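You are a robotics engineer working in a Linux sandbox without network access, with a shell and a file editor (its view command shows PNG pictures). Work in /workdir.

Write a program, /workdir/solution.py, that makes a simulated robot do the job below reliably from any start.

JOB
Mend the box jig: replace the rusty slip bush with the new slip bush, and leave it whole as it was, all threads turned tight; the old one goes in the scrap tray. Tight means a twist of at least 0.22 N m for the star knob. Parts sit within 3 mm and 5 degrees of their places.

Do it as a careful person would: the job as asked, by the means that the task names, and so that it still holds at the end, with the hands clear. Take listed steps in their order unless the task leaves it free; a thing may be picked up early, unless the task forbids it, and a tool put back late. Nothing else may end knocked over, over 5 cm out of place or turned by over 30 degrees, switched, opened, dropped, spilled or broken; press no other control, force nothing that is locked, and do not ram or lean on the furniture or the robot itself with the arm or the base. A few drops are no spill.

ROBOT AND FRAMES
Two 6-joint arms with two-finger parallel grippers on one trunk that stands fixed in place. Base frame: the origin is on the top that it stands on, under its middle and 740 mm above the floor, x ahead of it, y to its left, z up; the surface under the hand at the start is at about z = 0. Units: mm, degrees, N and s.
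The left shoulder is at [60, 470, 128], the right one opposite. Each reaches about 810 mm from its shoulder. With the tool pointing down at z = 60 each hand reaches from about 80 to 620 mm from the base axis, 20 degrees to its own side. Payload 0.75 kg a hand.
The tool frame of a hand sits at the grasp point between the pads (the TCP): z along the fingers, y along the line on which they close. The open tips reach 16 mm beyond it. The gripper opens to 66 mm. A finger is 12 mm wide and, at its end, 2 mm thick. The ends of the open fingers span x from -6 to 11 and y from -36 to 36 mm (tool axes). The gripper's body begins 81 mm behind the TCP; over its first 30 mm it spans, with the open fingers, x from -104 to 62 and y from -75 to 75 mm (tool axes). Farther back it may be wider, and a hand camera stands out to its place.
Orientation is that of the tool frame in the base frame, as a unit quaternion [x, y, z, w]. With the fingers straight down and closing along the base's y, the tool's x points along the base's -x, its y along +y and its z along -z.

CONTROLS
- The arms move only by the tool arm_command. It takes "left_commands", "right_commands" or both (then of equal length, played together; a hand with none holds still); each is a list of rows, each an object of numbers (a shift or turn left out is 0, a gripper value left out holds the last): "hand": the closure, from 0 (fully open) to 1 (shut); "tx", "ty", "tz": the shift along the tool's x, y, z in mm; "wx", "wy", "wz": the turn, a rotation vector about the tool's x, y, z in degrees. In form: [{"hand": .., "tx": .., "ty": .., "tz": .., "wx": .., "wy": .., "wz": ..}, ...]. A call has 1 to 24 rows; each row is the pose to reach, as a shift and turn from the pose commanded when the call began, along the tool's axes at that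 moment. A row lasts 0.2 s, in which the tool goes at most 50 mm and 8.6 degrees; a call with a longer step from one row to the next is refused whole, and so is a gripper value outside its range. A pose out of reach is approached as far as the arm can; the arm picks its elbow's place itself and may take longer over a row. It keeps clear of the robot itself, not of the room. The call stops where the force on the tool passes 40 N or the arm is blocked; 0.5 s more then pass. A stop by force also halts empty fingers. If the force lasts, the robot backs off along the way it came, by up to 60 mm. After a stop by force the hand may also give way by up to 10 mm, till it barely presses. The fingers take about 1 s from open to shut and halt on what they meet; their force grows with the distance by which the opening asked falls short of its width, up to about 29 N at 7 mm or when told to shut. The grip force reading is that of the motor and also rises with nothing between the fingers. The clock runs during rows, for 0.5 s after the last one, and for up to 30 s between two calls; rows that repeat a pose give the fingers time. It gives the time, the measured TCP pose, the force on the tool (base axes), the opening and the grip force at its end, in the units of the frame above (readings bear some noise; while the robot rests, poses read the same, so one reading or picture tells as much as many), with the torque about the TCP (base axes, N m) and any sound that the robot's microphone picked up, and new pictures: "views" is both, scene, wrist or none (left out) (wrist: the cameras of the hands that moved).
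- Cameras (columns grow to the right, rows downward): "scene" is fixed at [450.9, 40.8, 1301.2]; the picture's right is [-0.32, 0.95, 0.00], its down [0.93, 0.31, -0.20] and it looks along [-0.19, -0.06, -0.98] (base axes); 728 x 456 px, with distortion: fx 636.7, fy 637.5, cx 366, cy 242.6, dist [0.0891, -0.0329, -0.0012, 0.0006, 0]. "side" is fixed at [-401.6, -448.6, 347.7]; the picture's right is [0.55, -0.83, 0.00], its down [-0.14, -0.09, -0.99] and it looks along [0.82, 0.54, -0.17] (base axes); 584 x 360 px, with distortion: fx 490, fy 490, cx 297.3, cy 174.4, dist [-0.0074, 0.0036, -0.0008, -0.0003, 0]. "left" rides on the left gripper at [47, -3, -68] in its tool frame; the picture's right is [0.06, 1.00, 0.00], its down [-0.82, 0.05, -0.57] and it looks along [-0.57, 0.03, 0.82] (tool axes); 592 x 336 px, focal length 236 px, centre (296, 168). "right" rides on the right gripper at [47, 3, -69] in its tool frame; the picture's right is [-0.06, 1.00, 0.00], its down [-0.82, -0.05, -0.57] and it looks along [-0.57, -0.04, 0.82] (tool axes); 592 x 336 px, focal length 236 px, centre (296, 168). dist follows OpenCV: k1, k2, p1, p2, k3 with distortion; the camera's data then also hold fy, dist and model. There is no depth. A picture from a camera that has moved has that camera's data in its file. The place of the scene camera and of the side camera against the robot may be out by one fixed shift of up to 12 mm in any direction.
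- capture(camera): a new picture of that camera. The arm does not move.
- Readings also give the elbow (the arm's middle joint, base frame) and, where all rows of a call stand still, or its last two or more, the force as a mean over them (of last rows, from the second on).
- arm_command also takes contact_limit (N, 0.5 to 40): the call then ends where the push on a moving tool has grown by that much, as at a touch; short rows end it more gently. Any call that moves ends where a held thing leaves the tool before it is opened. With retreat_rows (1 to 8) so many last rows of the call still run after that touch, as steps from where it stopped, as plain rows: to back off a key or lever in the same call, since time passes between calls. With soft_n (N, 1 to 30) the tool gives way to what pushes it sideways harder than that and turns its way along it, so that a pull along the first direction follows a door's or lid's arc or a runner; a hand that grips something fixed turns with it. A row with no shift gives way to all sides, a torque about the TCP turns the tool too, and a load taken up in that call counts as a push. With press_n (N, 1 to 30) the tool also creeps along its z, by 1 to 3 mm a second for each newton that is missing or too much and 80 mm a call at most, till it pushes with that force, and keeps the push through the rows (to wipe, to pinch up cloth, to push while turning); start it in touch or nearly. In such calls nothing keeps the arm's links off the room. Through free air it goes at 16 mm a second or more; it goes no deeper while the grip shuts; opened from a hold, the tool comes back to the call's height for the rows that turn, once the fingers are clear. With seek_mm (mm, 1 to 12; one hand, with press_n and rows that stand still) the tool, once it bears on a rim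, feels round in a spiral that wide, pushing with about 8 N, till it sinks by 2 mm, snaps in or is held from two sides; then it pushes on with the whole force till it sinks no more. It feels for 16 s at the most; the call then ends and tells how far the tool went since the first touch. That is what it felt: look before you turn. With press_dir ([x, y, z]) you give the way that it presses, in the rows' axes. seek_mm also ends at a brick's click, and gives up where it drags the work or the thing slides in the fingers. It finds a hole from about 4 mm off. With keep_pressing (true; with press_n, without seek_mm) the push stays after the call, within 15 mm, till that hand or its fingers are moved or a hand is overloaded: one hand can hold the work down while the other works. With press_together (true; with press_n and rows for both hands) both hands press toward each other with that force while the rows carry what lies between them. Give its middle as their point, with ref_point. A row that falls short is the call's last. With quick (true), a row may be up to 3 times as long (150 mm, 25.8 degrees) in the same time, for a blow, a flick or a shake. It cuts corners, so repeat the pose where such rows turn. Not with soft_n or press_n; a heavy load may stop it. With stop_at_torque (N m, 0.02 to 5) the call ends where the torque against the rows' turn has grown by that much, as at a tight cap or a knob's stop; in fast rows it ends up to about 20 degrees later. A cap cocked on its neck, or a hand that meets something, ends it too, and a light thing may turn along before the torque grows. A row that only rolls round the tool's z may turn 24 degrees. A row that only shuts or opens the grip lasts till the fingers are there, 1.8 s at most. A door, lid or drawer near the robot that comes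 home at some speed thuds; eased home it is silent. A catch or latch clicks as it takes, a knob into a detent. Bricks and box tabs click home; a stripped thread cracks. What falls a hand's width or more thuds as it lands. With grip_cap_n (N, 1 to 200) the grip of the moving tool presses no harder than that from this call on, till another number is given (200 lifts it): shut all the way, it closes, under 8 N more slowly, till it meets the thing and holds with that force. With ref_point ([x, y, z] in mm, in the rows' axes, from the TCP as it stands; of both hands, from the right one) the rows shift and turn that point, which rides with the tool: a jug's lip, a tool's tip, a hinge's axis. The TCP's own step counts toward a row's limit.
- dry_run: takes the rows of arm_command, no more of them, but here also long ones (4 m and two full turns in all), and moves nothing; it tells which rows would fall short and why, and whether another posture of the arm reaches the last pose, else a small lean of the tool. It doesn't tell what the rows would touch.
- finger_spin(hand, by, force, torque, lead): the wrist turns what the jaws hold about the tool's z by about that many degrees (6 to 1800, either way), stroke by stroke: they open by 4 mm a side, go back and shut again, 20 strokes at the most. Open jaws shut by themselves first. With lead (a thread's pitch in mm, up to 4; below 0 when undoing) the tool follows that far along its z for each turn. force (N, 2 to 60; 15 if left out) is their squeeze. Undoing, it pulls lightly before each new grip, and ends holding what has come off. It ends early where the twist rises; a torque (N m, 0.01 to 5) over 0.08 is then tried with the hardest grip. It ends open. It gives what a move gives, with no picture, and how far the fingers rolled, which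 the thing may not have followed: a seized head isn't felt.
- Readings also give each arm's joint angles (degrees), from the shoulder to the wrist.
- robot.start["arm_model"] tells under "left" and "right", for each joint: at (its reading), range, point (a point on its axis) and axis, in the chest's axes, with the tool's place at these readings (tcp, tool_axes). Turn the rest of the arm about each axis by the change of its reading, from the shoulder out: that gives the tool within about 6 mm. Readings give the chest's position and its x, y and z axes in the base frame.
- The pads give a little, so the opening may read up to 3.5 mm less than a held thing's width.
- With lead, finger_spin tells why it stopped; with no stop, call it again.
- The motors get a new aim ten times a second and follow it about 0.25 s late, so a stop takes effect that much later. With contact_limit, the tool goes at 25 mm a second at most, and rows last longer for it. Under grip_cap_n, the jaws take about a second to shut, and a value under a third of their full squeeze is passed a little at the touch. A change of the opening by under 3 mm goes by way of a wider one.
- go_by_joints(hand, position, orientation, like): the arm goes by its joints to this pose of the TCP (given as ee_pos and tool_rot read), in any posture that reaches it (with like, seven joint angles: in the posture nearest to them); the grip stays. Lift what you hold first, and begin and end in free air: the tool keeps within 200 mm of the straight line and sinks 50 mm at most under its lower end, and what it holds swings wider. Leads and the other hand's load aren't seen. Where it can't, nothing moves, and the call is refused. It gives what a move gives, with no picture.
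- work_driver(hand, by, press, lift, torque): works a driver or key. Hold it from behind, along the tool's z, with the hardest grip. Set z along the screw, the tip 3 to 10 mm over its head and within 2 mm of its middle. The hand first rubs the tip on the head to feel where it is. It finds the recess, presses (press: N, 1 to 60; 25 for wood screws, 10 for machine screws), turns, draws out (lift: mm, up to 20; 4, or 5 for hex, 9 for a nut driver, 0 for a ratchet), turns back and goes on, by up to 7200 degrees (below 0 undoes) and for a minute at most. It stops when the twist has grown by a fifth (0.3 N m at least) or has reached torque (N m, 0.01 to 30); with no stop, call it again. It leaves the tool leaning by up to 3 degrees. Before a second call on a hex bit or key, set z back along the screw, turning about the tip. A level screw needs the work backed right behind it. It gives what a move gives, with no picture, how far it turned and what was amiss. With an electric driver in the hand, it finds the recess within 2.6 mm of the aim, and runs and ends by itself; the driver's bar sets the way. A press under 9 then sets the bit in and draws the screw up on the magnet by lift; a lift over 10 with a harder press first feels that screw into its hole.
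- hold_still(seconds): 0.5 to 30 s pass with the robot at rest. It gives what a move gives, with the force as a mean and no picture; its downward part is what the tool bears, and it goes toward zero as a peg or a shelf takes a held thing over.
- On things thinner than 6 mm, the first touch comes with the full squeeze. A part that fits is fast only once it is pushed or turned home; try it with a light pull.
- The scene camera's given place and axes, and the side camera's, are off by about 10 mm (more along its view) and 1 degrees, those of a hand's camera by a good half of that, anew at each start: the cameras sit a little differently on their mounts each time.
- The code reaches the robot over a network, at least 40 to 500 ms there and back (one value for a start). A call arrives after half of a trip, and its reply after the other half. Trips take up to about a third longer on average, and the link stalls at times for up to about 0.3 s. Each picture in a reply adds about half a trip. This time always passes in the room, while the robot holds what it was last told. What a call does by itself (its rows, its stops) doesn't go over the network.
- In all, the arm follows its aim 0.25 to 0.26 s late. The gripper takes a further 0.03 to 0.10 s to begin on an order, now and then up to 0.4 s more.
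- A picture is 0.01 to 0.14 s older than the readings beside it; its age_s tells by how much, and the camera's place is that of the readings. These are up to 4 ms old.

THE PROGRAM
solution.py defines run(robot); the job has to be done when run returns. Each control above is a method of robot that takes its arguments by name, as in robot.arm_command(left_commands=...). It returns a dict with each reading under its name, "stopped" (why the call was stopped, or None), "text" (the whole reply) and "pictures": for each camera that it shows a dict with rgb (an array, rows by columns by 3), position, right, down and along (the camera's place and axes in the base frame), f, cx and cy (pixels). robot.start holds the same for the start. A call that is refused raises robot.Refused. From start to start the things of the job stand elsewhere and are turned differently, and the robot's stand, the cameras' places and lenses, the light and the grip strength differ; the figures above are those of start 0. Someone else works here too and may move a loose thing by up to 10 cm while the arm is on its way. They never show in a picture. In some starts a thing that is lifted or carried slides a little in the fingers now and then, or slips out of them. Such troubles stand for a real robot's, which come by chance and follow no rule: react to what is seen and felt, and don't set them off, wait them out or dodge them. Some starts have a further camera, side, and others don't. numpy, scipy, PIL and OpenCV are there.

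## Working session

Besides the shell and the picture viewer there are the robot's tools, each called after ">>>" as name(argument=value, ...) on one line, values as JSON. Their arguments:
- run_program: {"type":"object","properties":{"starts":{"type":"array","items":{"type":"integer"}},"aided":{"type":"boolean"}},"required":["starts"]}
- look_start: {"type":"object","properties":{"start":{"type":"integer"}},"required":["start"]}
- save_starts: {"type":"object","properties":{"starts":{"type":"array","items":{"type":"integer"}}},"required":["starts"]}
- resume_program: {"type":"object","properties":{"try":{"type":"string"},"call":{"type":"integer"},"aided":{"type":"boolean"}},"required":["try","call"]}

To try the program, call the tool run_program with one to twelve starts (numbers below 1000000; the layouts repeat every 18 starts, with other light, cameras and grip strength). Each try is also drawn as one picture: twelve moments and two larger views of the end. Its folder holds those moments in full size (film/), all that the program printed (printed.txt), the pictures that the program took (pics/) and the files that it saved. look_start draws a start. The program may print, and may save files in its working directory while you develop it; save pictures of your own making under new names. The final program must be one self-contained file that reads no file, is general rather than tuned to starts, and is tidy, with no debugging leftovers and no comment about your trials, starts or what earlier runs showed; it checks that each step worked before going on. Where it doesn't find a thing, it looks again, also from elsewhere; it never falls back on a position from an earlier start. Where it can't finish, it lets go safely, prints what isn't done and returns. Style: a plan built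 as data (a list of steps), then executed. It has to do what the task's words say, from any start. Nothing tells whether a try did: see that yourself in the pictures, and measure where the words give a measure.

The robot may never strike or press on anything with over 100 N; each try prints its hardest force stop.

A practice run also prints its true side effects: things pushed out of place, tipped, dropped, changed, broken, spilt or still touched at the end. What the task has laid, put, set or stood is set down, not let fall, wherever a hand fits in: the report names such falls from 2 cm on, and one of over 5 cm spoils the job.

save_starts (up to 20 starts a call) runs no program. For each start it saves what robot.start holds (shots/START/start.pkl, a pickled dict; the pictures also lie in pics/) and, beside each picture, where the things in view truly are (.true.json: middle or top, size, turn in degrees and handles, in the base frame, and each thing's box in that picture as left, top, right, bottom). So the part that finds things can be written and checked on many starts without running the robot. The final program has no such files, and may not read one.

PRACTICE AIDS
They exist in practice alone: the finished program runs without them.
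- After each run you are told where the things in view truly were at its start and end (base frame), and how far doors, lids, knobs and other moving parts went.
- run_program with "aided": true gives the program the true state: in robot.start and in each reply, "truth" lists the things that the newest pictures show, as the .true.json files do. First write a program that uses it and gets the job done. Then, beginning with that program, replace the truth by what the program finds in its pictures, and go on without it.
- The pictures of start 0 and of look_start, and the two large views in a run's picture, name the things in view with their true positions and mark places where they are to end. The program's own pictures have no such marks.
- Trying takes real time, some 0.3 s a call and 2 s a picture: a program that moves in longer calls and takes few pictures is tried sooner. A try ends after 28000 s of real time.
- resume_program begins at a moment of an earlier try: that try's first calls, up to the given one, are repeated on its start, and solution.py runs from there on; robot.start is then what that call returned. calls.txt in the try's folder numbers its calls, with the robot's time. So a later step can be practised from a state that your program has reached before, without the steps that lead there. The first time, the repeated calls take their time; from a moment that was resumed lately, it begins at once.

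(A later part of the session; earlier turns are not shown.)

```bash
cd /workdir; cat dev/p3_arm.py
```

```text
# ---------------------------------------------------------------- arms

JOINTS = [0, 1, 3, 4, 5, 6]     # the third of the seven readings is no joint
FULL_OPENING = 66.0
ROW_NAMES = ("tx", "ty", "tz", "wx", "wy", "wz")


class Trouble(Exception):
    """A step did not come off."""


def pointing_down(position, yaw=0.0):
    """Fingers down; at yaw 0 they close along y, and the camera is on the robot's side."""
    return pose(position, turn(Z, yaw)[:3, :3] @ np.diag([-1.0, 1.0, -1.0]))


def finger_edges(opening):
    """The outline of both fingers near their tips, as the hand's camera sees it."""
    points, tangents = [], []
    for side in (-1, 1):
        corners = np.array([(13.34, 12.27, -8.7), (8.66, 0.32, 16.3), (-1.13, -0.14, 15.2), (-10.39, 2.46, -9.8)])
        corners = (corners + Y * opening / 2) * (1, side, 1)
        for a, b, shares in zip(corners, corners[1:], (np.linspace(0, 0.9, 30), np.linspace(0.15, 0.85, 10),
                                                        np.linspace(0.08, 1.2, 30))):
            points.append(a + (b - a) * shares[:, None])
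            tangents.append(np.tile(unit(b - a) * side, (len(shares), 1)))
    points = np.concatenate(points)
    return Edges(points, np.concatenate(tangents), np.tile(-unit(np.ones(3)), (len(points), 1)))


FINGER_HULL = np.array([(8.7, 0, 16.3), (8.7, 0.5, 16.3), (-1.1, 0, 15.2), (13.3, 12.3, -8.7), (-10.4, 2.4, -9.8),
                        (17, 22, -28), (-20, 5, -36), (20, 60, -42), (-20, 60, -42)])


class Arm:
    """One arm: its kinematics, the play in its joints, and where its tool truly is."""

    def __init__(self, link, side):
        self.link, self.side = link, side
        model, chest = link.last["arm_model"][side], np.array(link.last["chest position"])
        self.home = pose(model["tcp"] + chest, Rotation.from_matrix(np.transpose(model["tool_axes"])).as_matrix())
        self.signs = np.r_[np.ones(5), np.sign(self.home[:3, 2] @ model["axis"][-1])]   # the roll counts clockwise
        self.zero, self.ranges = np.array(model["at"])[JOINTS] * self.signs, np.array(model["range"])[JOINTS]
        self.points = np.array(model["point"])[JOINTS] + chest
        self.axes = unit(np.array(model["axis"])[JOINTS]) * self.signs[:, None]
        self.shoulder = self.points[1]
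        self.aim = None                     # the pose last commanded, while that is known
        self.closure = 0.0
        self.way = np.zeros(6)              # the way in which each joint last went
        self.play_trim = np.zeros((2, 6))
        self.error = np.zeros(9)            # of the six joint readings and of the arm's place
        self.error_spread = np.diag(np.array([1.5, 1, 1, 2.5, 2.5, 2.5, 15, 15, 4]) ** 2)
        self.calibrated = False
        self.mount = None                   # the camera in the tool's frame

    # Readings

    @property
    def reading(self):
        last = self.link.last
        return pose(last[self.side + "_ee_pos"], Rotation.from_quat(last[self.side + "_tool_rot"]).as_matrix())

    @property
    def joints(self):
        return self.solve(self.reading, np.array(self.link.last[self.side + "_joint angles"])[JOINTS] * self.signs)

    @property
    def opening(self):
        return self.link.last[self.side + "_opening"]

    @property
    def torque(self):
        """The twist against a clockwise roll, the wrist's friction included."""
        return -self.reading[:3, 2] @ self.link.last[self.side + "_torque"]

    @property
    def upthrust(self):
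        return self.link.last[self.side + "_wrist_force"][2]

    @property
    def tool(self):
        return self.true_pose(self.joints)

    # Kinematics

    def forward(self, joints):
        """The tool's pose, and how it changes with each joint."""
        rotations = Rotation.from_rotvec(self.axes * (joints - self.zero)[:, None], degrees=True).as_matrix()
        frame, axes, points = np.eye(4), [], []
        for axis, point, rotation in zip(self.axes, self.points, rotations):
            axes.append(frame[:3, :3] @ axis)
            points.append(carry(frame, point))
            frame = frame @ pose(point - rotation @ point, rotation)
        frame = frame @ self.home
        return frame, np.r_[np.radians(np.cross(axes, frame[:3, 3] - points)).T, np.transpose(axes)]

    def true_pose(self, joints):
        return shift(*self.error[6:]) @ self.forward(joints + self.error[:6])[0]

    def solve(self, goal, joints):
        joints = np.array(joints, float)
        for _ in range(40):
            frame, slopes = self.forward(joints)
            change = np.linalg.solve(slopes.T @ slopes + 1e-5 * np.eye(6), slopes.T @ gap(goal, frame))
            joints += change / max(1, np.abs(change).max() / 15)
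            if np.abs(change).max() < 1e-3:
                break
        return joints

    def joints_for(self, goal, seed):
        return self.solve(shift(*-self.error[6:]) @ goal, seed + self.error[:6]) - self.error[:6]

    def to_wrist(self, goal):
        return carry(goal, (0, 0, -200)) - self.shoulder - self.error[6:]

    def posture_for(self, goal, spare=5):
        """The joints, elbow up and forearm unrolled, that reach a true pose with room to spare."""
        away = self.to_wrist(goal)
        if norm(away) > 603 - spare or norm(away[:2]) < 105 + 5 * spare:
            return None
        waist = np.degrees(np.arctan2(away[1], away[0])) * self.axes[0, 2]
        straight = self.forward(np.array([waist, 10, 85, 0, 85, 0]))[0]
        roll = untwist(inverse(straight) @ goal)[5]
        joints = self.joints_for(goal, np.array([waist, 10, 85, 0, 85, roll]))
        joints[5] = wrapped(joints[5])
        inside = (joints > self.ranges[:, 0] + spare) & (joints < self.ranges[:, 1] - spare)
        return joints if inside.all() and joints[4] > 10 and norm(gap(goal, self.true_pose(joints))) < 0.5 else None

    def within_reach(self, goal):
        """The pose, drawn towards the shoulder if it is too far off."""
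        for _ in range(60):
            away = self.to_wrist(goal)
            if norm(away) < 594:
                break
            goal = shift(*-3 * unit(away * (1, 1, 0))) @ goal
        return goal

    def line(self, start, end, pace):
        """Poses on the straight line between two postures, each with a posture close to it."""
        first, last = self.true_pose(start)[:3, 3], self.true_pose(end)[:3, 3]
        count = int(max(norm(last - first) / pace, np.abs(end - start).max() / 7.5)) + 1
        for share in np.arange(1, count + 1) / count:
            blend = start + share * (end - start)
            yield pose(first + share * (last - first), self.true_pose(blend)[:3, :3]), blend

    def path_through(self, goals, pace):
        """Joint postures along straight lines, the wrist rolling the way that its range allows."""
        path = [self.joints]
        for goal in goals:
            end = self.posture_for(goal, spare=1)
            if end is None:
                raise Trouble(f"a place is out of the {self.side} hand's reach")
            path += [self.joints_for(*step) for step in self.line(path[-1], end, pace)]
        return path

    def learn_pose(self, true_tool, spread):
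        """Update the errors of the readings from a tool pose that a picture shows, with its spread in tool axes."""
        self.error_spread += np.diag(np.array([0.1] * 6 + [0.7] * 3) ** 2)
        slopes = np.c_[self.forward(self.joints + self.error[:6])[1], np.eye(6)[:, :3]]
        axes = np.kron(np.eye(2), true_tool[:3, :3])
        noise = axes @ spread @ axes.T + np.diag(np.array([0.12] * 3 + [0.1] * 3) ** 2)
        gain = self.error_spread @ slopes.T @ np.linalg.inv(slopes @ self.error_spread @ slopes.T + noise)
        self.error += gain @ gap(true_tool, self.tool)
        self.error_spread -= gain @ slopes @ self.error_spread

    # Motion

    def lead(self, joints, way):
        """How far a command must lie beyond the joints to move them that way; 0 is at rest."""
        reach = norm(self.forward(joints)[0][:2, 3] - self.shoulder[:2])
        back, forth = self.play_trim + [(-0.12, -0.0055 * reach, -0.9, -0.1, -0.3, -0.2),
                                        (0.18, 0.0, 0.05, 0.1, 0.35, 0.3)]
        return (back + forth) / 2 + way * (forth - back) / 2

    def slack_aim(self):
        """The command under which the arm rests where it is, and presses on nothing."""
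        joints = self.joints
        return self.forward(joints + self.lead(joints, 0))[0]

    def take_aim(self):
        """Learn the commanded pose, by commanding the one at which the arm rests."""
        aim = self.slack_aim()
        try:
            self.link.call("go_by_joints", hand=self.side, position=aim[:3, 3].tolist(),
                           orientation=Rotation.from_matrix(aim[:3, :3]).as_quat().tolist(),
                           like=list(self.link.last[self.side + "_joint angles"]))
        except Trouble:
            aim = self.reading
        self.aim, self.way = aim, np.zeros(6)

    def send(self, aims, **options):
        """Command a run of poses; tells whether it went through without a stop."""
        poses, last = [], self.aim
        for aim in aims:
            step = gap(aim, last)
            count = int(max(norm(step[:3]) / 48, norm(step[3:]) / 8.4)) + 1
            poses += [moved(last, step * k / count) for k in range(1, count + 1)]
            last = aim
        for first in range(0, len(poses), 24):
            part = poses[first:first + 24]
            rows = [dict(zip(ROW_NAMES, untwist(inverse(self.aim) @ p).tolist()), hand=self.closure) for p in part]
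            reply = self.link.call("arm_command", **{self.side + "_commands": rows}, **options)
            self.aim = part[-1]
            if reply["stopped"]:
                self.aim = None
                return False
        return True

    def move(self, *goals, pace=35.0, free=True, **options):
        """Take the tool in straight lines through true poses, leading each joint by its play."""
        if self.aim is None:
            self.take_aim()
        path = self.path_through(goals, pace)
        aims, mark = [], path[0]
        for joints in path[1:]:
            going = np.abs(joints - mark) > (0.02, 0.04, 0.06, 0.08, 0.08, 0.15)
            self.way, mark = np.where(going, np.sign(joints - mark), self.way), np.where(going, joints, mark)
            aims.append(self.forward(joints + self.lead(joints, self.way))[0])
        if not self.send(aims + aims[-1:], **options):
            return False
        if free and norm(gap(goals[-1], self.tool)[:3]) < 5:
            short = np.clip(path[-1] - self.joints, -0.5, 0.5)
            self.play_trim = np.clip(self.play_trim + 0.25 * short * np.array([self.way < 0, self.way > 0]), -0.6, 0.6)
        return True

    def settle(self, goal, within, pace=12.0):
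        """Move, and correct until the tool rests close to the goal; tells whether the way was free."""
        for _ in range(4):
            if not self.move(goal, pace=pace) or self.bears_above(goal):
                return False
            miss = gap(goal, self.tool)
            if norm(miss[:2]) < within and abs(miss[2]) < 2.5 * within and norm(miss[3:]) < 1:
                break
        return True

    def relax(self):
        if self.aim is None:
            self.take_aim()
        self.way = np.zeros(6)
        self.send([self.slack_aim()] * 2)

    def bears_above(self, goal):
        return self.tool[2, 3] > goal[2, 3] + 2.5 and self.upthrust > 7 or self.upthrust > 15

    def roll(self, angle, pace=24.0, advance=0.0, **options):
        """Turn the wrist about the fingers' axis, clockwise as seen from behind them."""
        if self.aim is None:
            self.take_aim()
        count = min(24, int(abs(angle) / pace) + 1)
        rows = [dict(wz=angle * k / count, tz=advance * k / count, hand=self.closure) for k in range(1, count + 1)]
        reply = self.link.call("arm_command", **{self.side + "_commands": rows + rows[-1:][:24 - count]}, **options)
        self.aim = None if reply["stopped"] else self.aim @ turn(Z, angle) @ shift(z=advance)
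        return not reply["stopped"]

    def seek(self, force):
        """Feel round for a hole under the part in the hand, and push it in."""
        down = (self.tool[:3, :3].T @ -Z).tolist()
        self.link.call("arm_command", **{self.side + "_commands": [dict(hand=self.closure)] * 3},
                       press_n=force, press_dir=down, seek_mm=3)
        self.aim = None

    def set_fingers(self, opening, **options):
        if self.aim is None:
            self.take_aim()
        self.closure = float(np.clip(1 - opening / FULL_OPENING, 0, 1))
        self.send([self.aim] * 2, **options)

    # Sight

    def look(self):
        """A new picture from this hand, with its camera's true pose and the fingers masked."""
        view = View(self.link.call("capture", camera=self.side)["pictures"][self.side])
        if self.mount is not None:
            view.camera = self.tool @ self.mount
            for side in (-1, 1):
                hull = (FINGER_HULL + Y * self.opening / 2) * (1, side, 1)
                pixels = view.project(carry(inverse(self.mount), hull))
                pixels = np.clip(pixels[np.isfinite(pixels).all(1)], -9000, 9000)
                cv2.fillConvexPoly(view.hidden, cv2.convexHull(np.round(pixels).astype(np.int32)), 1)
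            view.hidden = cv2.dilate(view.hidden, np.ones((7, 7), np.uint8))
        return view

    def find_mount(self):
        """Work out how the camera sits on the hand from where it sees the fingertips."""
        view, edges = self.look(), finger_edges(self.opening)
        tool = inverse(view.camera) @ self.reading
        frames = tool @ twists(grid(span(16, 1.6), span(12, 1.5), span(18, 2), [0], [0], [0]))
        fit = view.fit(lambda _: edges, frames[view.rank(edges, frames, 2.5).argmax()],
                       (6, 6, 6, 0.5, 0.5, 0.5), (6, 4, 2.5, 1.5))
        if fit.support > 0.85:
            self.mount = inverse(fit.pose)
        return self.mount is not None


class Link:
    """The robot, with its latest readings."""

    def __init__(self, robot):
        self.robot, self.last = robot, dict(robot.start)

    def call(self, name, **arguments):
        try:
            reply = getattr(self.robot, name)(**arguments)
        except self.robot.Refused as refusal:
            raise Trouble(f"{name} was refused: {refusal}") from refusal
        self.last.update(reply)
        return reply
```

```bash
cd /workdir; cat dev/p4_things.py
```

```text
# ---------------------------------------------------------------- things

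BUSH_ROW = (-72.0, -32.0, 32.0, 72.0)       # along the jig, from its stud
PINS = (-104.4, 104.4)
PITCH, THREAD_LENGTH = 1.25, 7.5
UPRIGHT = np.eye(4)
RESTING = (8, 8, 2, 0.5, 0.5, 15)           # the doubt about a thing that rests on the level

Sighting = namedtuple("Sighting", "merit place")
by_merit = attrgetter("merit")


@dataclass(eq=False)
class Thing:
    """Something to be found; its frame has z up, and lies under its middle."""
    name: str
    shape: list
    colour: tuple
    half_size: tuple        # of its patch of colour, seen from above
    level: float            # the height of that patch
    rests: tuple            # the poses in which it lies still, each with the turn after which it looks alike


@dataclass(eq=False)
class Part(Thing):
    """A thing to be handled."""
    width: float            # between the pads
    waist: float            # the height at which the pads take it
    pad_offset: float       # of its axis along the tool's x
    across: float           # the tool's turn about that axis
    period: float           # the turn about its axis after which it grips and fits alike
    seat_level: float
    entry: float            # how far above its seat it meets the hole or the stud


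def bush(name, colour):
    shape = [Prism(circle(8), 0, 18, colour, [(4,)]), Prism(circle(12), 18, 34.9, colour),
             Prism(circle(10.75), 34.9, 36, colour, [(5.25,)])]
    rests = ((UPRIGHT, 0), (shift(-22, 0, 12) @ turn(Y, 90), 360), (shift(z=36) @ turn(Y, 180), 0))
    return Part(name, shape, colour, (12, 12), 26, rests, 23, 27.5, 3, 0, 1, 44, 18)


def star(corners=60):
    angles = np.arange(corners) * 2 * np.pi / corners
    return circle(1, corners=corners) * (16.75 + 2.75 * np.cos(5 * angles))[:, None]


def bar_shape(foot):
    holes = [(6.35, 0, y) for y in BUSH_ROW] + [(3.1, 0, y) for y in PINS] + [(4.7, 0, 0)]
    return [Prism(rectangle(11, 113.8), foot, foot + 10, BLACK, holes)]


def jig_shape(empty=None, barred=True):
    """The jig with its bushes, but for one empty hole, and with or without its bar."""
    shape = [Prism(rectangle(60, 130), 0, 10, RED),
             Prism(rectangle(30, 117.6), 43.2, 62, GREY, [] if empty is None else [(8.15, 0, empty)])]
    shape += [Prism(rectangle(30, 15, 0, y), 10, 43, RED, traced=False) for y in (-100, 100)]
    shape += [Prism(circle(11.7, 0, y), 62, 80, METAL, [(5.2, 0, y)], traced=not barred)
              for y in BUSH_ROW if y != empty]
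    shape += [Prism(circle(radius, 0, y, 12), 90 if barred else 62, top, METAL, traced=False)
              for radius, y, top in ((3, PINS[0], 95), (4, 0, 100), (3, PINS[1], 95))]
    return shape + bar_shape(80) if barred else shape


OLD, NEW = bush("rusty slip bush", RUST), bush("new slip bush", METAL)
BAR = Part("keeper bar", bar_shape(0), BLACK, (11, 114), 8, ((UPRIGHT, 180),), 22, 11, 3, 90, 180, 80, 20)
KNOB = Part("star knob", [Prism(circle(10), 0, 8, BLUE, [(4.5,)]), Prism(star(), 8, 24, BLUE, [(4.5,)])],
            BLUE, (16, 16), 18,
            ((UPRIGHT, 72), (shift(z=24) @ turn(Y, 180), 72),
             *((shift(-15, 0, 17.1) @ turn(Y, 90) @ turn(Z, spin), 360) for spin in (18, -18))),
            33.5, 16, 0, 0, 36, 90, 10)
TRAY = Thing("scrap tray", [Prism(rectangle(53, 73), 0, 35, YELLOW, hollow=True)],
             YELLOW, (53, 73), 18, ((UPRIGHT, 180),))
JIG = Thing("jig", jig_shape() + [Prism(circle(19.5), 90, 114, BLUE, traced=False)],
            RED, (60, 130), 10, ((UPRIGHT, 180),))


def posture(place):
    """0 for a part that stands upright, 1 for one that lies, 2 for one on its head."""
    return int(round(angle_between(place[:3, 2], Z) / 90))


def spun_like(part, place, other):
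    """Of the poses in which a part looks the same at this place, the one that is turned most like the other."""
    spin = yaw_of(inverse(place) @ other)
    return place @ turn(Z, spin - wrapped(spin, part.period))


def grips(part, place):
    """Poses of the tool on a part, each with its cost; a part that is not upright is taken aslant, to turn it up."""
    leans = ((0, 12, 24, 36) if part.period == 1 else (0,), (45, 35, 55), (135, 125, 145))[posture(place)]
    for lean in leans:
        for way in (1, -1) if lean else (1,):
            grip = shift(z=part.waist) @ turn(Y, way * lean) @ pointing_down((0, 0, 0), part.across)
            tip_height = carry(place, (0, 0, part.waist))[2] - 12
            yield grip @ shift(-part.pad_offset, 0, -8 + min(0, tip_height) * (lean > 40)), 0.12 * abs(lean - leans[0])
            if not lean and part.period == 1:
                yield grip @ shift(-part.pad_offset, 0, -13), 4


def wide_parts(cells, radius):
    """The cells of a map that a disc reaches while it stays inside a patch, whose small holes do not count."""
    depth = ndimage.distance_transform_edt(ndimage.binary_closing(cells, np.ones((5, 5)))) * CELL
    return ndimage.distance_transform_edt(depth <= radius) * CELL <= radius if depth.max() > radius else depth < 0


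def patches(shown, crowded, allowed, half_size):
    """The allowed places and turns at which an oblong best covers shown cells, with no crowded ones around it."""
    reach = span(norm(np.array(half_size)) + 16, CELL)
    offsets = grid(reach, reach)
    yaws = np.arange(-90, 90, 5.0) if half_size[0] != half_size[1] else np.zeros(1)

    def share(cells, stamp):
        weights = (stamp / stamp.sum()).reshape(len(reach), -1)
        return cv2.filter2D(cells.astype(np.float32), -1, weights, borderType=cv2.BORDER_CONSTANT).ravel()

    scores = []
    for yaw in yaws:
        beyond = (np.abs(offsets @ turn(Z, yaw)[:2, :2]) - half_size).max(1)
        scores.append(share(shown, beyond <= 0) * (1 - share(crowded, (beyond > 5) & (beyond <= 16))) ** 2)
    best, turns = np.max(scores, 0) * allowed.ravel(), yaws[np.argmax(scores, 0)]
    least = max(0.1, 0.25 * best.max())
    for _ in range(8 if len(yaws) == 1 else 3):
        cell = best.argmax()
        if best[cell] > least:
            yield shift(*CELLS[cell]) @ turn(Z, turns[cell])
        best[norm(CELLS - CELLS[cell]) < 2.5 * half_size[0]] = 0


def coloured_spots(view, thing, floors, ignored=False):
    """Spots at which a thing's colour shows, on a map of the heights at which it may rest."""
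    own = view.colours[thing.colour]
    for floor in np.unique(floors[np.isfinite(floors)]):
        shown, counted, foreign = (view.plan(mask, floor + thing.level) for mask in (own, own > ignored, ~view.ground))
        narrow, allowed = ~wide_parts(shown, thing.half_size[0] + 10), floors == floor
        if (counted & narrow & allowed).any():
            crowded = np.maximum(shown, 0.5 * foreign) * narrow
            for spot in patches(counted & narrow, crowded, allowed, thing.half_size):
                yield lifted(spot, floor)


def likeness(view, thing, fit):
    """From 0 to 1, how well a fit explains the edges and the colours that a picture shows."""
    if fit.count < 12:
        return 0.0
    cover, clear = view.cover(thing.shape, fit.pose), view.hidden == 0
    inside = (cv2.erode(cover, np.ones((5, 5), np.uint8)) > 0) & clear
    width = 2 * int(5 * view.focal[0] / max(fit.pose[2, 3], 50)) + 1
    around = (cv2.dilate(cover, np.ones((width, width), np.uint8)) > cover) & clear
    if inside.sum() < 20 or around.sum() < 20:
        return 0.0
    own = view.colours[thing.colour]
    ground = view.ground & ~own
    filled = min(1.0, own[inside].mean() / 0.3) * np.sqrt(1 - ground[inside].mean())
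    return fit.support * min(1.0, fit.count / 65) * filled * (0.7 + 0.3 * ground[around].mean())


def fit_resting(view, thing, spot, rest, slide, sweep, doubt, tries):
    """Fit a thing that rests near a spot, sliding and turning it on the level."""
    pivot = inverse(view.camera) @ spot
    blur = max(1.2, 1.2 * view.focal[0] / norm(pivot[:3, 3]))
    steps = grid(span(slide, 3), span(slide, 3), [0], [0], [0], span(sweep, min(8, 300 / thing.half_size[1] / 1.5)))
    return view.locate(thing.shape, pivot @ rest, doubt, steps, pivot, blur=blur, tries=tries)


def streak(view, spot, yaws):
    """The sighting of a steel bush that lies: its flanks mirror the bench, but its back shows as a grey streak."""
    points = grid([0], span(16, 2), np.arange(-5, 42, 2))
    template = np.maximum(np.abs(points[:, 1]) - np.where(points[:, 2] < 18, 6, 9), np.abs(points[:, 2] - 18) - 18) < 1
    grey = cv2.GaussianBlur(view.colours[METAL].astype(np.float32), (0, 0), 1)
    lying, _ = NEW.rests[1]
    for steps in ((span(12, 3), span(12, 3), yaws), (span(3, 1), span(3, 1), span(10, 2.5))):
        spots = spot @ twists(grid(steps[0], steps[1], [0], [0], [0], steps[2]))
        seen = view.sample(grey, view.project(carry(inverse(view.camera) @ spots @ lying, points)))
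        agreement = unit(seen - seen.mean(1, keepdims=True)) @ unit(template - template.mean())
        spot = spots[agreement.argmax()]
    pixels = view.project(carry(inverse(view.camera) @ spot @ lying, points[template]))
    clear = (view.contains(pixels) & (view.read(view.hidden, pixels) == 0)).mean()
    return Sighting(2.5 * (agreement.max() - 0.6) * clear ** 2, spot @ lying)


def sighting(view, thing, fit):
    return Sighting(likeness(view, thing, fit), view.camera @ fit.pose)


def track(view, thing, last):
    """The sighting of a thing that is still about where it was."""
    spot = shift(*last[:3, 3])
    found = [sighting(view, thing, fit_resting(view, thing, spot, inverse(spot) @ last, 6, 0, RESTING, 2))]
    if thing is NEW and posture(last) == 1:
        heading = np.degrees(np.arctan2(last[1, 2], last[0, 2]))
        found.append(streak(view, shift(*carry(last, 22 * Z) - 12 * Z), heading + span(12, 12)))
    return max(found, key=by_merit)


def search(view, thing, spots, doubt=RESTING):
    """Sightings of a thing that rests near some spots, one way or another; the likeliest first."""
    best, oblong = [], thing.half_size[0] != thing.half_size[1]
    for spot in spots:
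        found = [streak(view, spot, np.arange(0, 360, 15))] if thing is NEW else []
        for rest, period in thing.rests:
            yaws = np.arange(0, period, 45) if period == 360 else [0]
            slide, sweep = max(12, 0.35 * thing.half_size[0]), 6 if oblong else period / len(yaws) / 2
            fits = [fit_resting(view, thing, spot @ turn(Z, yaw), rest, slide, sweep, doubt, 3 if len(yaws) == 1 else 1)
                    for yaw in yaws]
            found += [sighting(view, thing, fit) for fit in fits]
        best.append(max(found, key=by_merit))
    return sorted(best, key=by_merit, reverse=True)


# ---------------------------------------------------------------- room to move

def surface(shape, frame):
    return carry(frame, np.concatenate([prism.surface for prism in shape]))


def outside_box(points, low, high):
    return np.maximum(np.subtract(low, points), points - high).max(1)


def room_for_hand(tool, obstacles, closed, opened):
    """The gaps that are left around the fingers, over their travel, and around the rest of the hand."""
    points = carry(inverse(tool), obstacles[norm(obstacles - carry(tool, (0, 0, -90))) < 210])
    x, y, back = points[:, 0], np.abs(points[:, 1]), 16 - points[:, 2]
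    fingers = np.max([-back, back - 97, closed / 2 - y, y - opened / 2 - 2 - 0.42 * back,
                      x - 9 - 0.19 * back, -1 - 0.38 * back - x], 0)
    body = np.minimum(outside_box(points, (-104, -75, -210), (62, 75, -81)),
                      outside_box(points, (30, -20, -81), (62, 20, -52)))
    lowest = carry(tool, np.r_[grid((-104, 62), (-75, 75), [-81]), grid([62], (-20, 20), [-52])])[:, 2].min()
    return fingers.min(initial=99), body.min(initial=lowest)


def room_on_way(tool, obstacles, opening, load):
    """The least gap around the hand, and around the points of its load, which are in the tool's frame."""
    room = min(room_for_hand(tool, obstacles, 0, opening))
    if load is None:
        return min(room, tool[2, 3] - 16)
    near = carry(inverse(tool), obstacles[norm(obstacles - tool[:3, 3]) < 160])
    return min(room, outside_box(near, load.min(0), load.max(0)).min(initial=carry(tool, load)[:, 2].min()))


def route(arm, goal, obstacles, load):
    """The stops on a short way to a pose that leaves room for the hand and its load."""
    def rooms(tools):
        return np.array([room_on_way(tool, obstacles, arm.opening, load) for tool in tools])

    stops, postures, above = [arm.tool, goal], [arm.joints, arm.posture_for(goal, spare=1)], []
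    if postures[1] is None:
        raise Trouble(f"a place is out of the {arm.side} hand's reach")
    for end, aside, rise in product((0, 1), np.r_[[(0, 0)], circle(80, corners=8)], (0, 20, 45, 80, 130, 190)):
        stop = arm.within_reach(shift(*aside, rise) @ stops[end])
        joints = arm.posture_for(stop, spare=2)
        if joints is not None and rooms([stop])[0] > 8:
            if norm(gap(stop, stops[end])[:2]) < 0.3 * rise:
                above.append((end, len(stops)))
            stops.append(stop)
            postures.append(joints)

    # Legs are checked only once they lie on the best way; straight up from either end is always free.
    points, rolls = np.array(stops)[:, :3, 3], np.array(postures)[:, 5]
    costs = 1.3 * (norm(points[:, None] - points) + 0.3 * np.abs(rolls[:, None] - rolls) + 25)
    checked = np.zeros(costs.shape, bool)
    for a, b in above:
        checked[a, b] = checked[b, a] = True
    for _ in range(300):
        lengths, before = dijkstra(costs, indices=1, return_predecessors=True)
        if not np.isfinite(lengths[0]):
            break
        way = [0]
        while way[-1] != 1:
            way.append(before[way[-1]])
        legs = [leg for leg in zip(way, way[1:]) if not checked[leg]]
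        if not legs:
            return [stops[number] for number in way[1:]]
        for a, b in legs:
            room = rooms(tool for tool, _ in arm.line(postures[a], postures[b], 15))
            squeeze = (np.maximum(18 - room, 0) ** 2).sum() if room.min() > 2 else np.inf
            costs[a, b] = costs[b, a] = costs[a, b] / 1.3 + squeeze
            checked[a, b] = checked[b, a] = True
    raise Trouble(f"there is no clear way for the {arm.side} hand")


def footprint(frame, half_x, half_y):
    """The cells of the bench under an oblong."""
    return (np.abs(carry(inverse(frame), raised(CELLS, 0))[:, :2]) < (half_x, half_y)).all(1).reshape(PLAN_SIZE)


def cell_of(points):
    index = np.round((points[:, :2] - CELLS[0]) / CELL).astype(int)
    return np.ravel_multi_index(index.T, PLAN_SIZE, mode="clip")


def near_to(points, distance):
    """The cells of the bench that lie within a distance of some points, as seen from above."""
    unmarked = np.ones(len(CELLS), bool)
    unmarked[cell_of(points)] = False
    return ndimage.distance_transform_edt(unmarked.reshape(PLAN_SIZE)) * CELL <= distance


class Bench:
    """Where the bench is bare, and how high the things stand that are no part of the job."""

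    def __init__(self, shoulders):
        self.camera_rise = 0.0      # by how much the fixed camera is higher than it says
        self.bare = np.zeros(PLAN_SIZE, bool)
        self.tall = np.zeros(PLAN_SIZE, bool)
        self.standing = np.zeros((0, 3))
        robot = [Prism(circle(46), 0, 50, BLACK), Prism(circle(26), 50, 600, BLACK)]
        for x, y, _ in shoulders:
            robot += [Prism(circle(115, x - 45, y), 0, 20, BLACK), Prism(circle(65, x - 20, y), 20, 160, BLACK)]
        self.robot = surface(robot, UPRIGHT)
        self.under_robot = near_to(self.robot, 8)

    def learn(self, view, known):
        """Map the bench from a picture, but for the pixels of known things."""
        pieces, _ = ndimage.label(ndimage.binary_opening(view.plan(view.colours[WOOD], 0), np.ones((4, 4))))
        self.bare |= (pieces > 0) & (np.bincount(pieces.ravel())[pieces] > (90 / CELL) ** 2)
        lit = view.plan(~view.colours[BLACK] & (known == 0), 0) & ~self.bare & ~self.under_robot
        wide = ndimage.binary_opening(ndimage.binary_closing(lit, np.ones((9, 9))) & ~self.bare, np.ones((14, 14)))
        clutter = ndimage.binary_dilation(wide, iterations=2) & ~self.bare

        # The small things are low; the wide ones may rise as steeply as the leaflet does from its foot.
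        pieces, _ = ndimage.label(clutter)
        self.tall = clutter & (np.bincount(pieces.ravel())[pieces] > (140 / CELL) ** 2)
        heights = np.where(self.tall, np.minimum(2.1 * CELL * ndimage.distance_transform_edt(~self.bare), 270), 22)
        clutter[::2], clutter[:, ::2] = False, False
        self.standing = np.c_[CELLS[clutter.ravel()], heights[clutter]]

    def floors(self):
        """The bench's height in the cells in which a loose thing may be."""
        beyond = ((CELLS[:, 0] < -70) | (CELLS[:, 0] > 500)).reshape(PLAN_SIZE)
        return np.where(ndimage.binary_dilation(self.tall, iterations=3) | self.under_robot | beyond, np.nan, 0.0)
```

```bash
cd /workdir; sed -n 1,420p dev/p5_job.py
```

```text
# ---------------------------------------------------------------- the job

Hold = namedtuple("Hold", "arm part grip")      # grip: the tool's pose in the part's frame
Option = namedtuple("Option", "merit place")
Choice = namedtuple("Choice", "merit arm grip place")
NO_OPTION = Option(-np.inf, None)
COMFORT = 20.0                                  # the merit of a pose with all the room that is wanted
STROKE = 288.0                                  # a whole number of the knob's ten gripping faces
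LIKELY, SURE = 0.3, 0.47                        # likenesses: worth a close look, and beyond doubt
SNUG, TIGHT = 0.1, 0.32                         # twists on the knob in N m, beyond its free running


class Job:
    """What is known of the bench, and the skills that the plan's steps are made of."""

    def __init__(self, robot):
        self.link = Link(robot)
        self.arms = [Arm(self.link, side) for side in ("right", "left")]
        self.arm = self.arms[0]         # the one at work
        self.bench = Bench([arm.shoulder for arm in self.arms])
        self.jig = None
        self.hole = None                # where along the jig the rusty bush was found
        self.places = {}                # where each thing was last seen or put
        self.seated = {OLD, BAR, KNOB}
        self.hold = None
        self.lost_at = None             # where a thing was last missed
        self.free_running = []          # the torques read while the knob ran freely

    # The jig and what is around it

    def seat_of(self, part):
        return self.jig @ shift(0, self.hole if part in (OLD, NEW) else 0, part.seat_level)

    def jig_as_it_is(self, but=None):
        seated = self.seated - {but}
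        return jig_shape(None if seated & {OLD, NEW} else self.hole, BAR in seated)

    def obstacles(self, but=None):
        in_hand = self.hold.part if self.hold else None
        things = [surface(thing.shape, place) for thing, place in self.places.items() if thing not in (but, in_hand)]
        jig = [] if self.jig is None else [surface(self.jig_as_it_is(but), self.jig)]
        standing = self.bench.standing
        if but in self.places and but is not in_hand:
            standing = standing[norm(standing[:, :2] - self.places[but][:2, 3]) > 20]
        return np.concatenate([self.bench.robot, standing] + jig + things)

    def spots(self, part, towards):
        """Free places on the bench for a part: first those near a point, and well away from the robot's post."""
        free = self.bench.bare & ~near_to(self.obstacles(but=part), 12) & (CELLS[:, 0] > 0).reshape(PLAN_SIZE)
        depth = (ndimage.distance_transform_edt(free) * CELL).ravel()
        length = part.half_size[1] - part.half_size[0]
        cells = np.flatnonzero(depth > part.half_size[0] + (14 if length else 26))
        found = []
        remoteness = norm(CELLS[cells] - towards[:2]) + 2 * np.maximum(170 - norm(CELLS[cells]), 0)
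        for cell in cells[np.argsort(remoteness)][::4]:
            if len(found) < 16 and all(norm(CELLS[cell] - spot[:2, 3]) > 45 for spot in found):
                for yaw in (0, 20, -20, 45, -45, 70, -70, 90) if length else (0,):
                    spot = shift(*CELLS[cell]) @ turn(Z, yaw)
                    if depth[cell_of(carry(spot, span(length, 6)[:, None] * Y))].min() > part.half_size[0] + 8:
                        found.append(spot)
                        break
        return found

    # Seeing

    def look(self):
        """A picture from the hand at work, whose errors are learnt anew where the jig is in it."""
        arm = self.arm
        view = arm.look()
        hidden = view.hidden.copy()
        if self.hold:
            hidden |= view.cover(self.hold.part.shape, inverse(self.hold.grip @ arm.mount))
        if KNOB in self.seated:
            hidden |= view.cover([Prism(circle(20), 90, 122, BLUE)], inverse(view.camera) @ self.jig)
        searches = [((2.5, 2.5, 2.5, 0.5, 0.5, 0.5), None),
                    ((4, 4, 4, 1, 1, 1), grid(span(9, 3), span(9, 3), span(4, 4), [0], [0], [0]))]
        if not arm.calibrated:
            searches = [((15, 15, 15, 3, 3, 3), grid(span(56, 4), span(56, 4), span(12, 12), [0], [0], span(6, 3)))]
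        for doubt, steps in searches:
            fit = view.locate(self.jig_as_it_is(), inverse(view.camera) @ self.jig, doubt, steps,
                              inverse(arm.mount) if arm.calibrated else None, hidden, blur=2.5)
            if fit.support > 0.66 and fit.count > (110 if arm.calibrated else 250):
                spread = 12 * np.linalg.inv(fit.firmness) if arm.calibrated else np.zeros((6, 6))
                for _ in range(1 if arm.calibrated else 2):
                    arm.learn_pose(self.jig @ inverse(arm.mount @ fit.pose), spread)
                view.camera, arm.calibrated = arm.tool @ arm.mount, True
                break
        return view

    def overview(self):
        """A picture from the fixed camera, with both arms out of its way."""
        for arm in self.arms:
            self.park(arm)
        view = View(self.link.call("capture", camera="scene")["pictures"]["scene"])
        view.camera = lifted(view.camera, self.bench.camera_rise)
        return view

    def sightings(self, view, thing):
        """Where in a picture a loose thing may be, on the bench or fallen on something; the likeliest place first."""
        floors = self.bench.floors()
        if thing is TRAY:
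            return search(view, thing, coloured_spots(view, thing, floors))
        if TRAY in self.places:
            floors[footprint(self.places[TRAY], *TRAY.half_size)] = 4
        floors[footprint(self.jig, 60, 130)] = 10
        floors[footprint(self.jig, 30, 118)] = 62
        if BAR in self.seated or thing is BAR:
            floors[footprint(self.jig, 14, 114)] = 90
        if thing is not NEW:
            return search(view, thing, coloured_spots(view, thing, floors))

        # Steel looks like the jig's plate, so there it is told by its edges alone.
        steel = view.cover(self.jig_as_it_is()[1:], inverse(view.camera) @ self.jig)
        spots = list(coloured_spots(view, thing, np.where(floors < 62, floors, np.nan), steel))
        if self.lost_at is not None and norm(self.lost_at - self.jig[:3, 3]) < 150 and BAR not in self.seated:
            spots += [self.jig @ shift(x, self.hole + y, 62) for x in (-14, 14) for y in (-20, 0, 20)]
        return search(view, thing, spots)

    def note(self, thing, sightings, least):
        """Note the place of the best sighting, if it is good enough; tells whether it is."""
        merit, place = max(sightings, key=by_merit, default=Sighting(0, None))
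        if merit > least:
            self.places[thing] = place
        return merit > least

    def sight(self, thing, least=LIKELY):
        """Look for a thing from where the hand is; tells whether it was seen."""
        view, last = self.look(), self.places[thing]
        if thing not in self.seated:
            still = track(view, thing, last)
            if still.merit > SURE:
                return self.note(thing, [still], SURE)
            return (self.note(thing, self.sightings(view, thing), max(SURE, still.merit + 0.15))
                    or self.note(thing, [still], least))
        spot = shift(*last[:3, 3])
        fit = fit_resting(view, thing, spot, inverse(spot) @ last, 3, 36 * (thing is KNOB),
                          (2, 2, 4, 1, 1, 15 if thing is KNOB else 1), 3)
        return self.note(thing, [Sighting(fit.support, view.camera @ fit.pose)], 0.5)

    def miss(self, thing, point):
        self.places.pop(thing, None)
        self.seated.discard(thing)
        self.lost_at = point * (1, 1, 0)

    def stand_over(self, point, height):
        """Bring the camera of a free hand over a point; tells whether one could get there."""
        for arm in sorted(self.arms, key=lambda arm: norm(arm.shoulder - point) + 120 * (arm is not self.arm)):
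            if self.vantage(arm, point, height) is not None:
                self.use(arm)
                arm.set_fingers(FULL_OPENING)
                self.travel(self.vantage(arm, point, height))
                return True
        return False

    def views_of_bench(self):
        """Pictures from over the place of the latest loss, from the fixed camera, then from all over the bench."""
        middle = self.jig[:3, 3] if self.lost_at is None else self.lost_at
        if self.lost_at is not None and self.stand_over(middle, 210):
            yield self.look()
        yield self.overview()
        for point in sorted(grid((100, 220, 340), np.arange(-540, 400, 180), [0]), key=lambda p: norm(p - middle)):
            if self.stand_over(point, 210):
                yield self.look()

    def find(self, thing):
        """Seek a loose thing, and make sure of it by a close look."""
        tried = []
        for view in self.views_of_bench():
            for merit, place in self.sightings(view, thing)[:4]:
                point = place[:3, 3]
                if merit > LIKELY and all(norm(point - other) > 25 for other in tried):
                    tried.append(point)
                    self.places[thing] = place
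                    if self.stand_over(point, 90 + thing.half_size[1]) and self.sight(thing, SURE):
                        self.lost_at = None
                        return
                    del self.places[thing]
        raise Trouble(f"the {thing.name} is nowhere to be seen")

    def check_load(self):
        if self.hold and self.arm.opening < 0.6 * self.hold.part.width:
            part, self.hold = self.hold.part, None
            self.miss(part, self.arm.tool[:3, 3])
            raise Trouble(f"the {part.name} has slipped out of the fingers")

    def see_grip(self):
        """See how the part sits in the hand."""
        self.check_load()
        arm, part, grip = self.hold
        view, pivot = self.look(), inverse(arm.mount) @ shift(part.pad_offset, 0, 8)
        view.hidden = cv2.erode(view.hidden, np.ones((17, 17), np.uint8))
        doubt = (2.5, 0.4, 2.5, 0.7, 4, 8 if part is KNOB else 0.7)
        fit = view.locate(part.shape, inverse(grip @ arm.mount), doubt, None, pivot)
        if fit.support < 0.68:
            steps = grid(span(14, 2), [0], span(10, 2), [0], span(28, 4), [0])
            other = view.locate(part.shape, inverse(grip @ arm.mount), doubt, steps, pivot)
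            fit = other if other.support > fit.support + 0.1 else fit
        if fit.support > 0.45:
            self.hold = Hold(arm, part, inverse(arm.mount @ fit.pose))

    # Moving

    def option(self, arm, part, grip, places, obstacles, rise, roll=0.0):
        """The best of some places, and of the turns about the part's axis, for a hand with this grip."""
        best = NO_OPTION
        for number, place in enumerate(places):
            step = 18 if posture(place) == 1 and part is KNOB else max(part.period, 15)
            for spin in np.arange(0, 360, step):
                tool = place @ turn(Z, spin) @ grip
                if abs(tool[2, 1]) > 0.14 or tool[2, 2] > -0.45:
                    continue
                fingers, body = room_for_hand(tool, obstacles, part.width, part.width + 16)
                stretch = norm(arm.to_wrist(lifted(tool, rise)))
                merit = min(fingers, 8) + 0.5 * min(body, 24) - 0.15 * max(0, stretch - 555) - 0.3 * number
                if min(fingers, body) < 0.5 or stretch > 595 or merit <= best.merit:
                    continue
                joints = arm.posture_for(tool)
                if joints is not None and arm.posture_for(lifted(tool, rise)) is not None:
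                    merit -= 0.004 * abs(joints[5] - roll) + 0.1 * max(0, abs(joints[5] - roll) - 125, 35 - joints[4])
                    best = max(best, Option(merit, place @ turn(Z, spin)), key=lambda option: option.merit)
            if best.merit > COMFORT - 1 - 0.3 * number:
                break
        return best

    def vantage(self, arm, point, height):
        """A pose above a point, or drawn back towards the shoulder, from which the hand's camera sees it."""
        obstacles, towards = self.obstacles(), unit((arm.shoulder - point) * (1, 1, 0))
        outward = np.degrees(np.arctan2(-towards[1], -towards[0]))
        for back in (0, 50, 100, 150, 200):
            for yaw in (0, outward, 90, -90, 180) if back < 60 else (outward,):
                tool = pointing_down(point + height * Z + back * towards, yaw)
                if arm.posture_for(tool) is not None and min(room_for_hand(tool, obstacles, 0, 66)) > 25:
                    return tool
        return None

    def travel(self, goal, arm=None):
        arm = arm or self.arm
        load = surface(self.hold.part.shape, inverse(self.hold.grip)) if self.hold and self.hold.arm is arm else None
        self.go(*route(arm, goal, self.obstacles(), load), arm=arm, pace=35 if load is None else 25)

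    def go(self, *goals, arm=None, **options):
        went = (arm or self.arm).move(*goals, **options)
        self.check_load()
        if not went:
            raise Trouble("a move was stopped: " + str(self.link.last["stopped"]))

    def settle(self, goal, within, pace=12.0):
        went = self.arm.settle(goal, within, pace)
        self.check_load()
        if not went:
            raise Trouble(f"the {self.arm.side} hand has met something on its way")

    def park(self, arm):
        outward = np.sign(arm.shoulder[1])
        rest = pointing_down(arm.shoulder + (260, 30 * outward, 160), -10 * outward)
        if norm(gap(rest, arm.tool)[:3]) > 60:
            self.travel(rest, arm)

    def use(self, arm):
        """Put one arm to work: the other stands back, and this one learns its errors from the jig."""
        for other in self.arms:
            if other is not arm:
                self.park(other)
        self.arm = arm
        for offset in ((-20, 0, 230), (-60, 40, 260), (-40, -40, 210), (-100, 0, 240)):
            if arm.calibrated:
                return
            if arm.mount is None:
                arm.find_mount()
            stance = self.vantage(arm, carry(self.jig, offset) * (1, 1, 0), offset[2])
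            if stance is not None:
                self.travel(stance)
                if arm.mount is not None or arm.find_mount():
                    self.look()
        if not arm.calibrated:
            raise Trouble(f"the {arm.side} hand's camera does not make out the jig")

    # Handling

    def choose(self, part, targets):
        """The arm and the grip with the most room, both at the part and at one of the targets."""
        obstacles, place, best = self.obstacles(but=part), self.places[part], Choice(-np.inf, None, None, None)
        rise = part.entry + 12
        for arm in sorted(self.arms, key=lambda arm: arm is not self.arm):
            for grip, cost in grips(part, place):
                cost += 3 * (arm is not self.arm)
                if best.merit >= 2 * COMFORT - 1 - cost:
                    continue
                here = self.option(arm, part, grip, [place], obstacles, rise)
                if here.place is not None:
                    there = self.option(arm, part, grip, targets, obstacles, rise)
                    if here.merit + there.merit - cost > best.merit:
                        best = Choice(here.merit + there.merit - cost, arm, grip, here.place)
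        return best if best.arm else None

    def pick(self, part, grip, place):
        """Close in on a part, looking again on the way; tells whether it was there to be taken."""
        arm, loose = self.arm, part not in self.seated
        arm.set_fingers(FULL_OPENING if loose else part.width + 16)
        self.travel(arm.within_reach(lifted(place @ grip, 65 if loose else part.entry + 12)))
        for height, within in ((24, 2.0), (0, 1.0)) if loose else ((0, 1.0),):
            if not self.sight(part):
                self.miss(part, place[:3, 3])
                return False
            seen = spun_like(part, self.places[part], place)
            if norm(gap(seen, place)[:3]) > 14 or norm(gap(seen, place)[3:]) > 20:
                return False
            place = seen
            if arm.opening > part.width + 18:
                arm.set_fingers(part.width + 16)
            self.settle(lifted(place @ grip, height), within)
        arm.set_fingers(0)
        if abs(arm.opening - part.width) > 4:
            self.let_go()
            return False
        self.lift_out(part, inverse(place) @ arm.tool)
        return True

    def lift_out(self, part, grip):
        arm, start = self.arm, self.arm.tool
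        self.hold = Hold(arm, part, grip)
        arm.move(lifted(start, part.entry + 14), pace=4, free=False, contact_limit=30)
        self.check_load()
        if part in self.seated and arm.tool[2, 3] < start[2, 3] + part.entry:
            self.go(start, pace=4, free=False)
            self.let_go()
            raise Trouble(f"the {part.name} does not come off")
        self.seated.discard(part)
        self.see_grip()

    def let_go(self, rise=32):
        """Open the fingers and draw the hand up."""
        arm, width = self.arm, self.hold.part.width if self.hold else self.arm.opening
        self.hold = None
        arm.set_fingers(max(width, arm.opening) + 14)
        self.go(arm.within_reach(lifted(arm.tool, rise)), pace=10)

    def way_stations(self, part, targets):
        """Places on the bench that bring a part nearer to being put at the targets: by a turn, or for a new grip."""
        place = self.places[part]
        spots = self.spots(part, (place if posture(place) else targets[0])[:3, 3])
        if posture(place) < 2:
            return spots
        lying = next(rest for rest, _ in part.rests if posture(rest) == 1)
        return [spot @ turn(Z, yaw) @ lying for spot in spots[:4] for yaw in range(0, 360, 45)]

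    def fetch(self, part, targets):
        """Get a part, the right way up, into a hand that can take it to one of the targets."""
        for _ in range(8):
            if part not in self.places:
                self.find(part)
            stations = []
            choice = None if posture(self.places[part]) else self.choose(part, targets())
            if choice is None:
                stations = self.way_stations(part, targets())
                choice = self.choose(part, stations)
            if choice is None:
                if part not in self.seated:
                    self.miss(part, self.places[part][:3, 3])
                raise Trouble(f"no hand can get at the {part.name}")
            self.use(choice.arm)
            if self.pick(part, choice.grip, choice.place):
                if not stations:
                    return
                self.set_down(stations)
        raise Trouble(f"the {part.name} could not be taken up")

    def carry_over(self, targets, height, roll=0.0):
        """Bring the part in the hand over the best of the targets, and tell which that is."""
        arm, part, grip = self.hold
        place = self.option(arm, part, grip, targets, self.obstacles(), part.entry + 12, roll).place
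        if place is None:
            raise Trouble(f"the {part.name} sits too badly in the hand to be placed")
        self.travel(arm.within_reach(lifted(place @ grip, height)))
        self.see_grip()
        return place

    def set_down(self, targets):
        place, part = self.carry_over(targets, 35), self.hold.part
        self.go(lifted(place @ self.hold.grip, 8), pace=10)
        for depth in range(3, 20, 4):
            self.go(lifted(place @ self.hold.grip, -depth), pace=2.5, free=False)
            if self.arm.bears_above(lifted(place @ self.hold.grip, -depth - 1)):
                break
        self.places[part] = place
        self.arm.relax()
        self.let_go(45)
        if not self.sight(part):
            self.miss(part, place[:3, 3])
            self.find(part)

    def put_in(self, part, floor=0.0, roll=0.0):
        """Lower the part in the hand into its hole or over its stud, down to some height above its seat."""
        seat = self.carry_over([self.seat_of(part)], part.entry + 16, roll)
        for _ in range(3):
            self.settle(lifted(seat @ self.hold.grip, part.entry + 6), 1.0, pace=4)
            if self.feed(seat, floor):
                self.places[part] = lifted(seat, floor)
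                return
            self.go(lifted(self.arm.tool, part.entry + 16 - self.height_over(seat)), pace=4, free=False)
            self.see_grip()
        raise Trouble(f"the {part.name} does not go into its place")

    def feed(self, seat, floor):
        """Lower the part step by step, feeling round where it bears on a rim; tells whether it got down."""
        arm, part, grip = self.hold
        line, seeks = seat @ grip, 0
        for _ in range(8):
            aim = max(min(self.height_over(seat) - 6, part.entry - 4), floor - 3)
            self.go(lifted(line, aim), pace=2, free=False)
            if aim < floor and self.height_over(seat) < floor + min(2.5, (part.entry - floor) / 2):
                return True
            if arm.bears_above(lifted(line, aim)):
                seeks += 1
                if seeks > 2:
                    break
                arm.seek(7)
                line = lifted(arm.tool, -self.height_over(seat))
```

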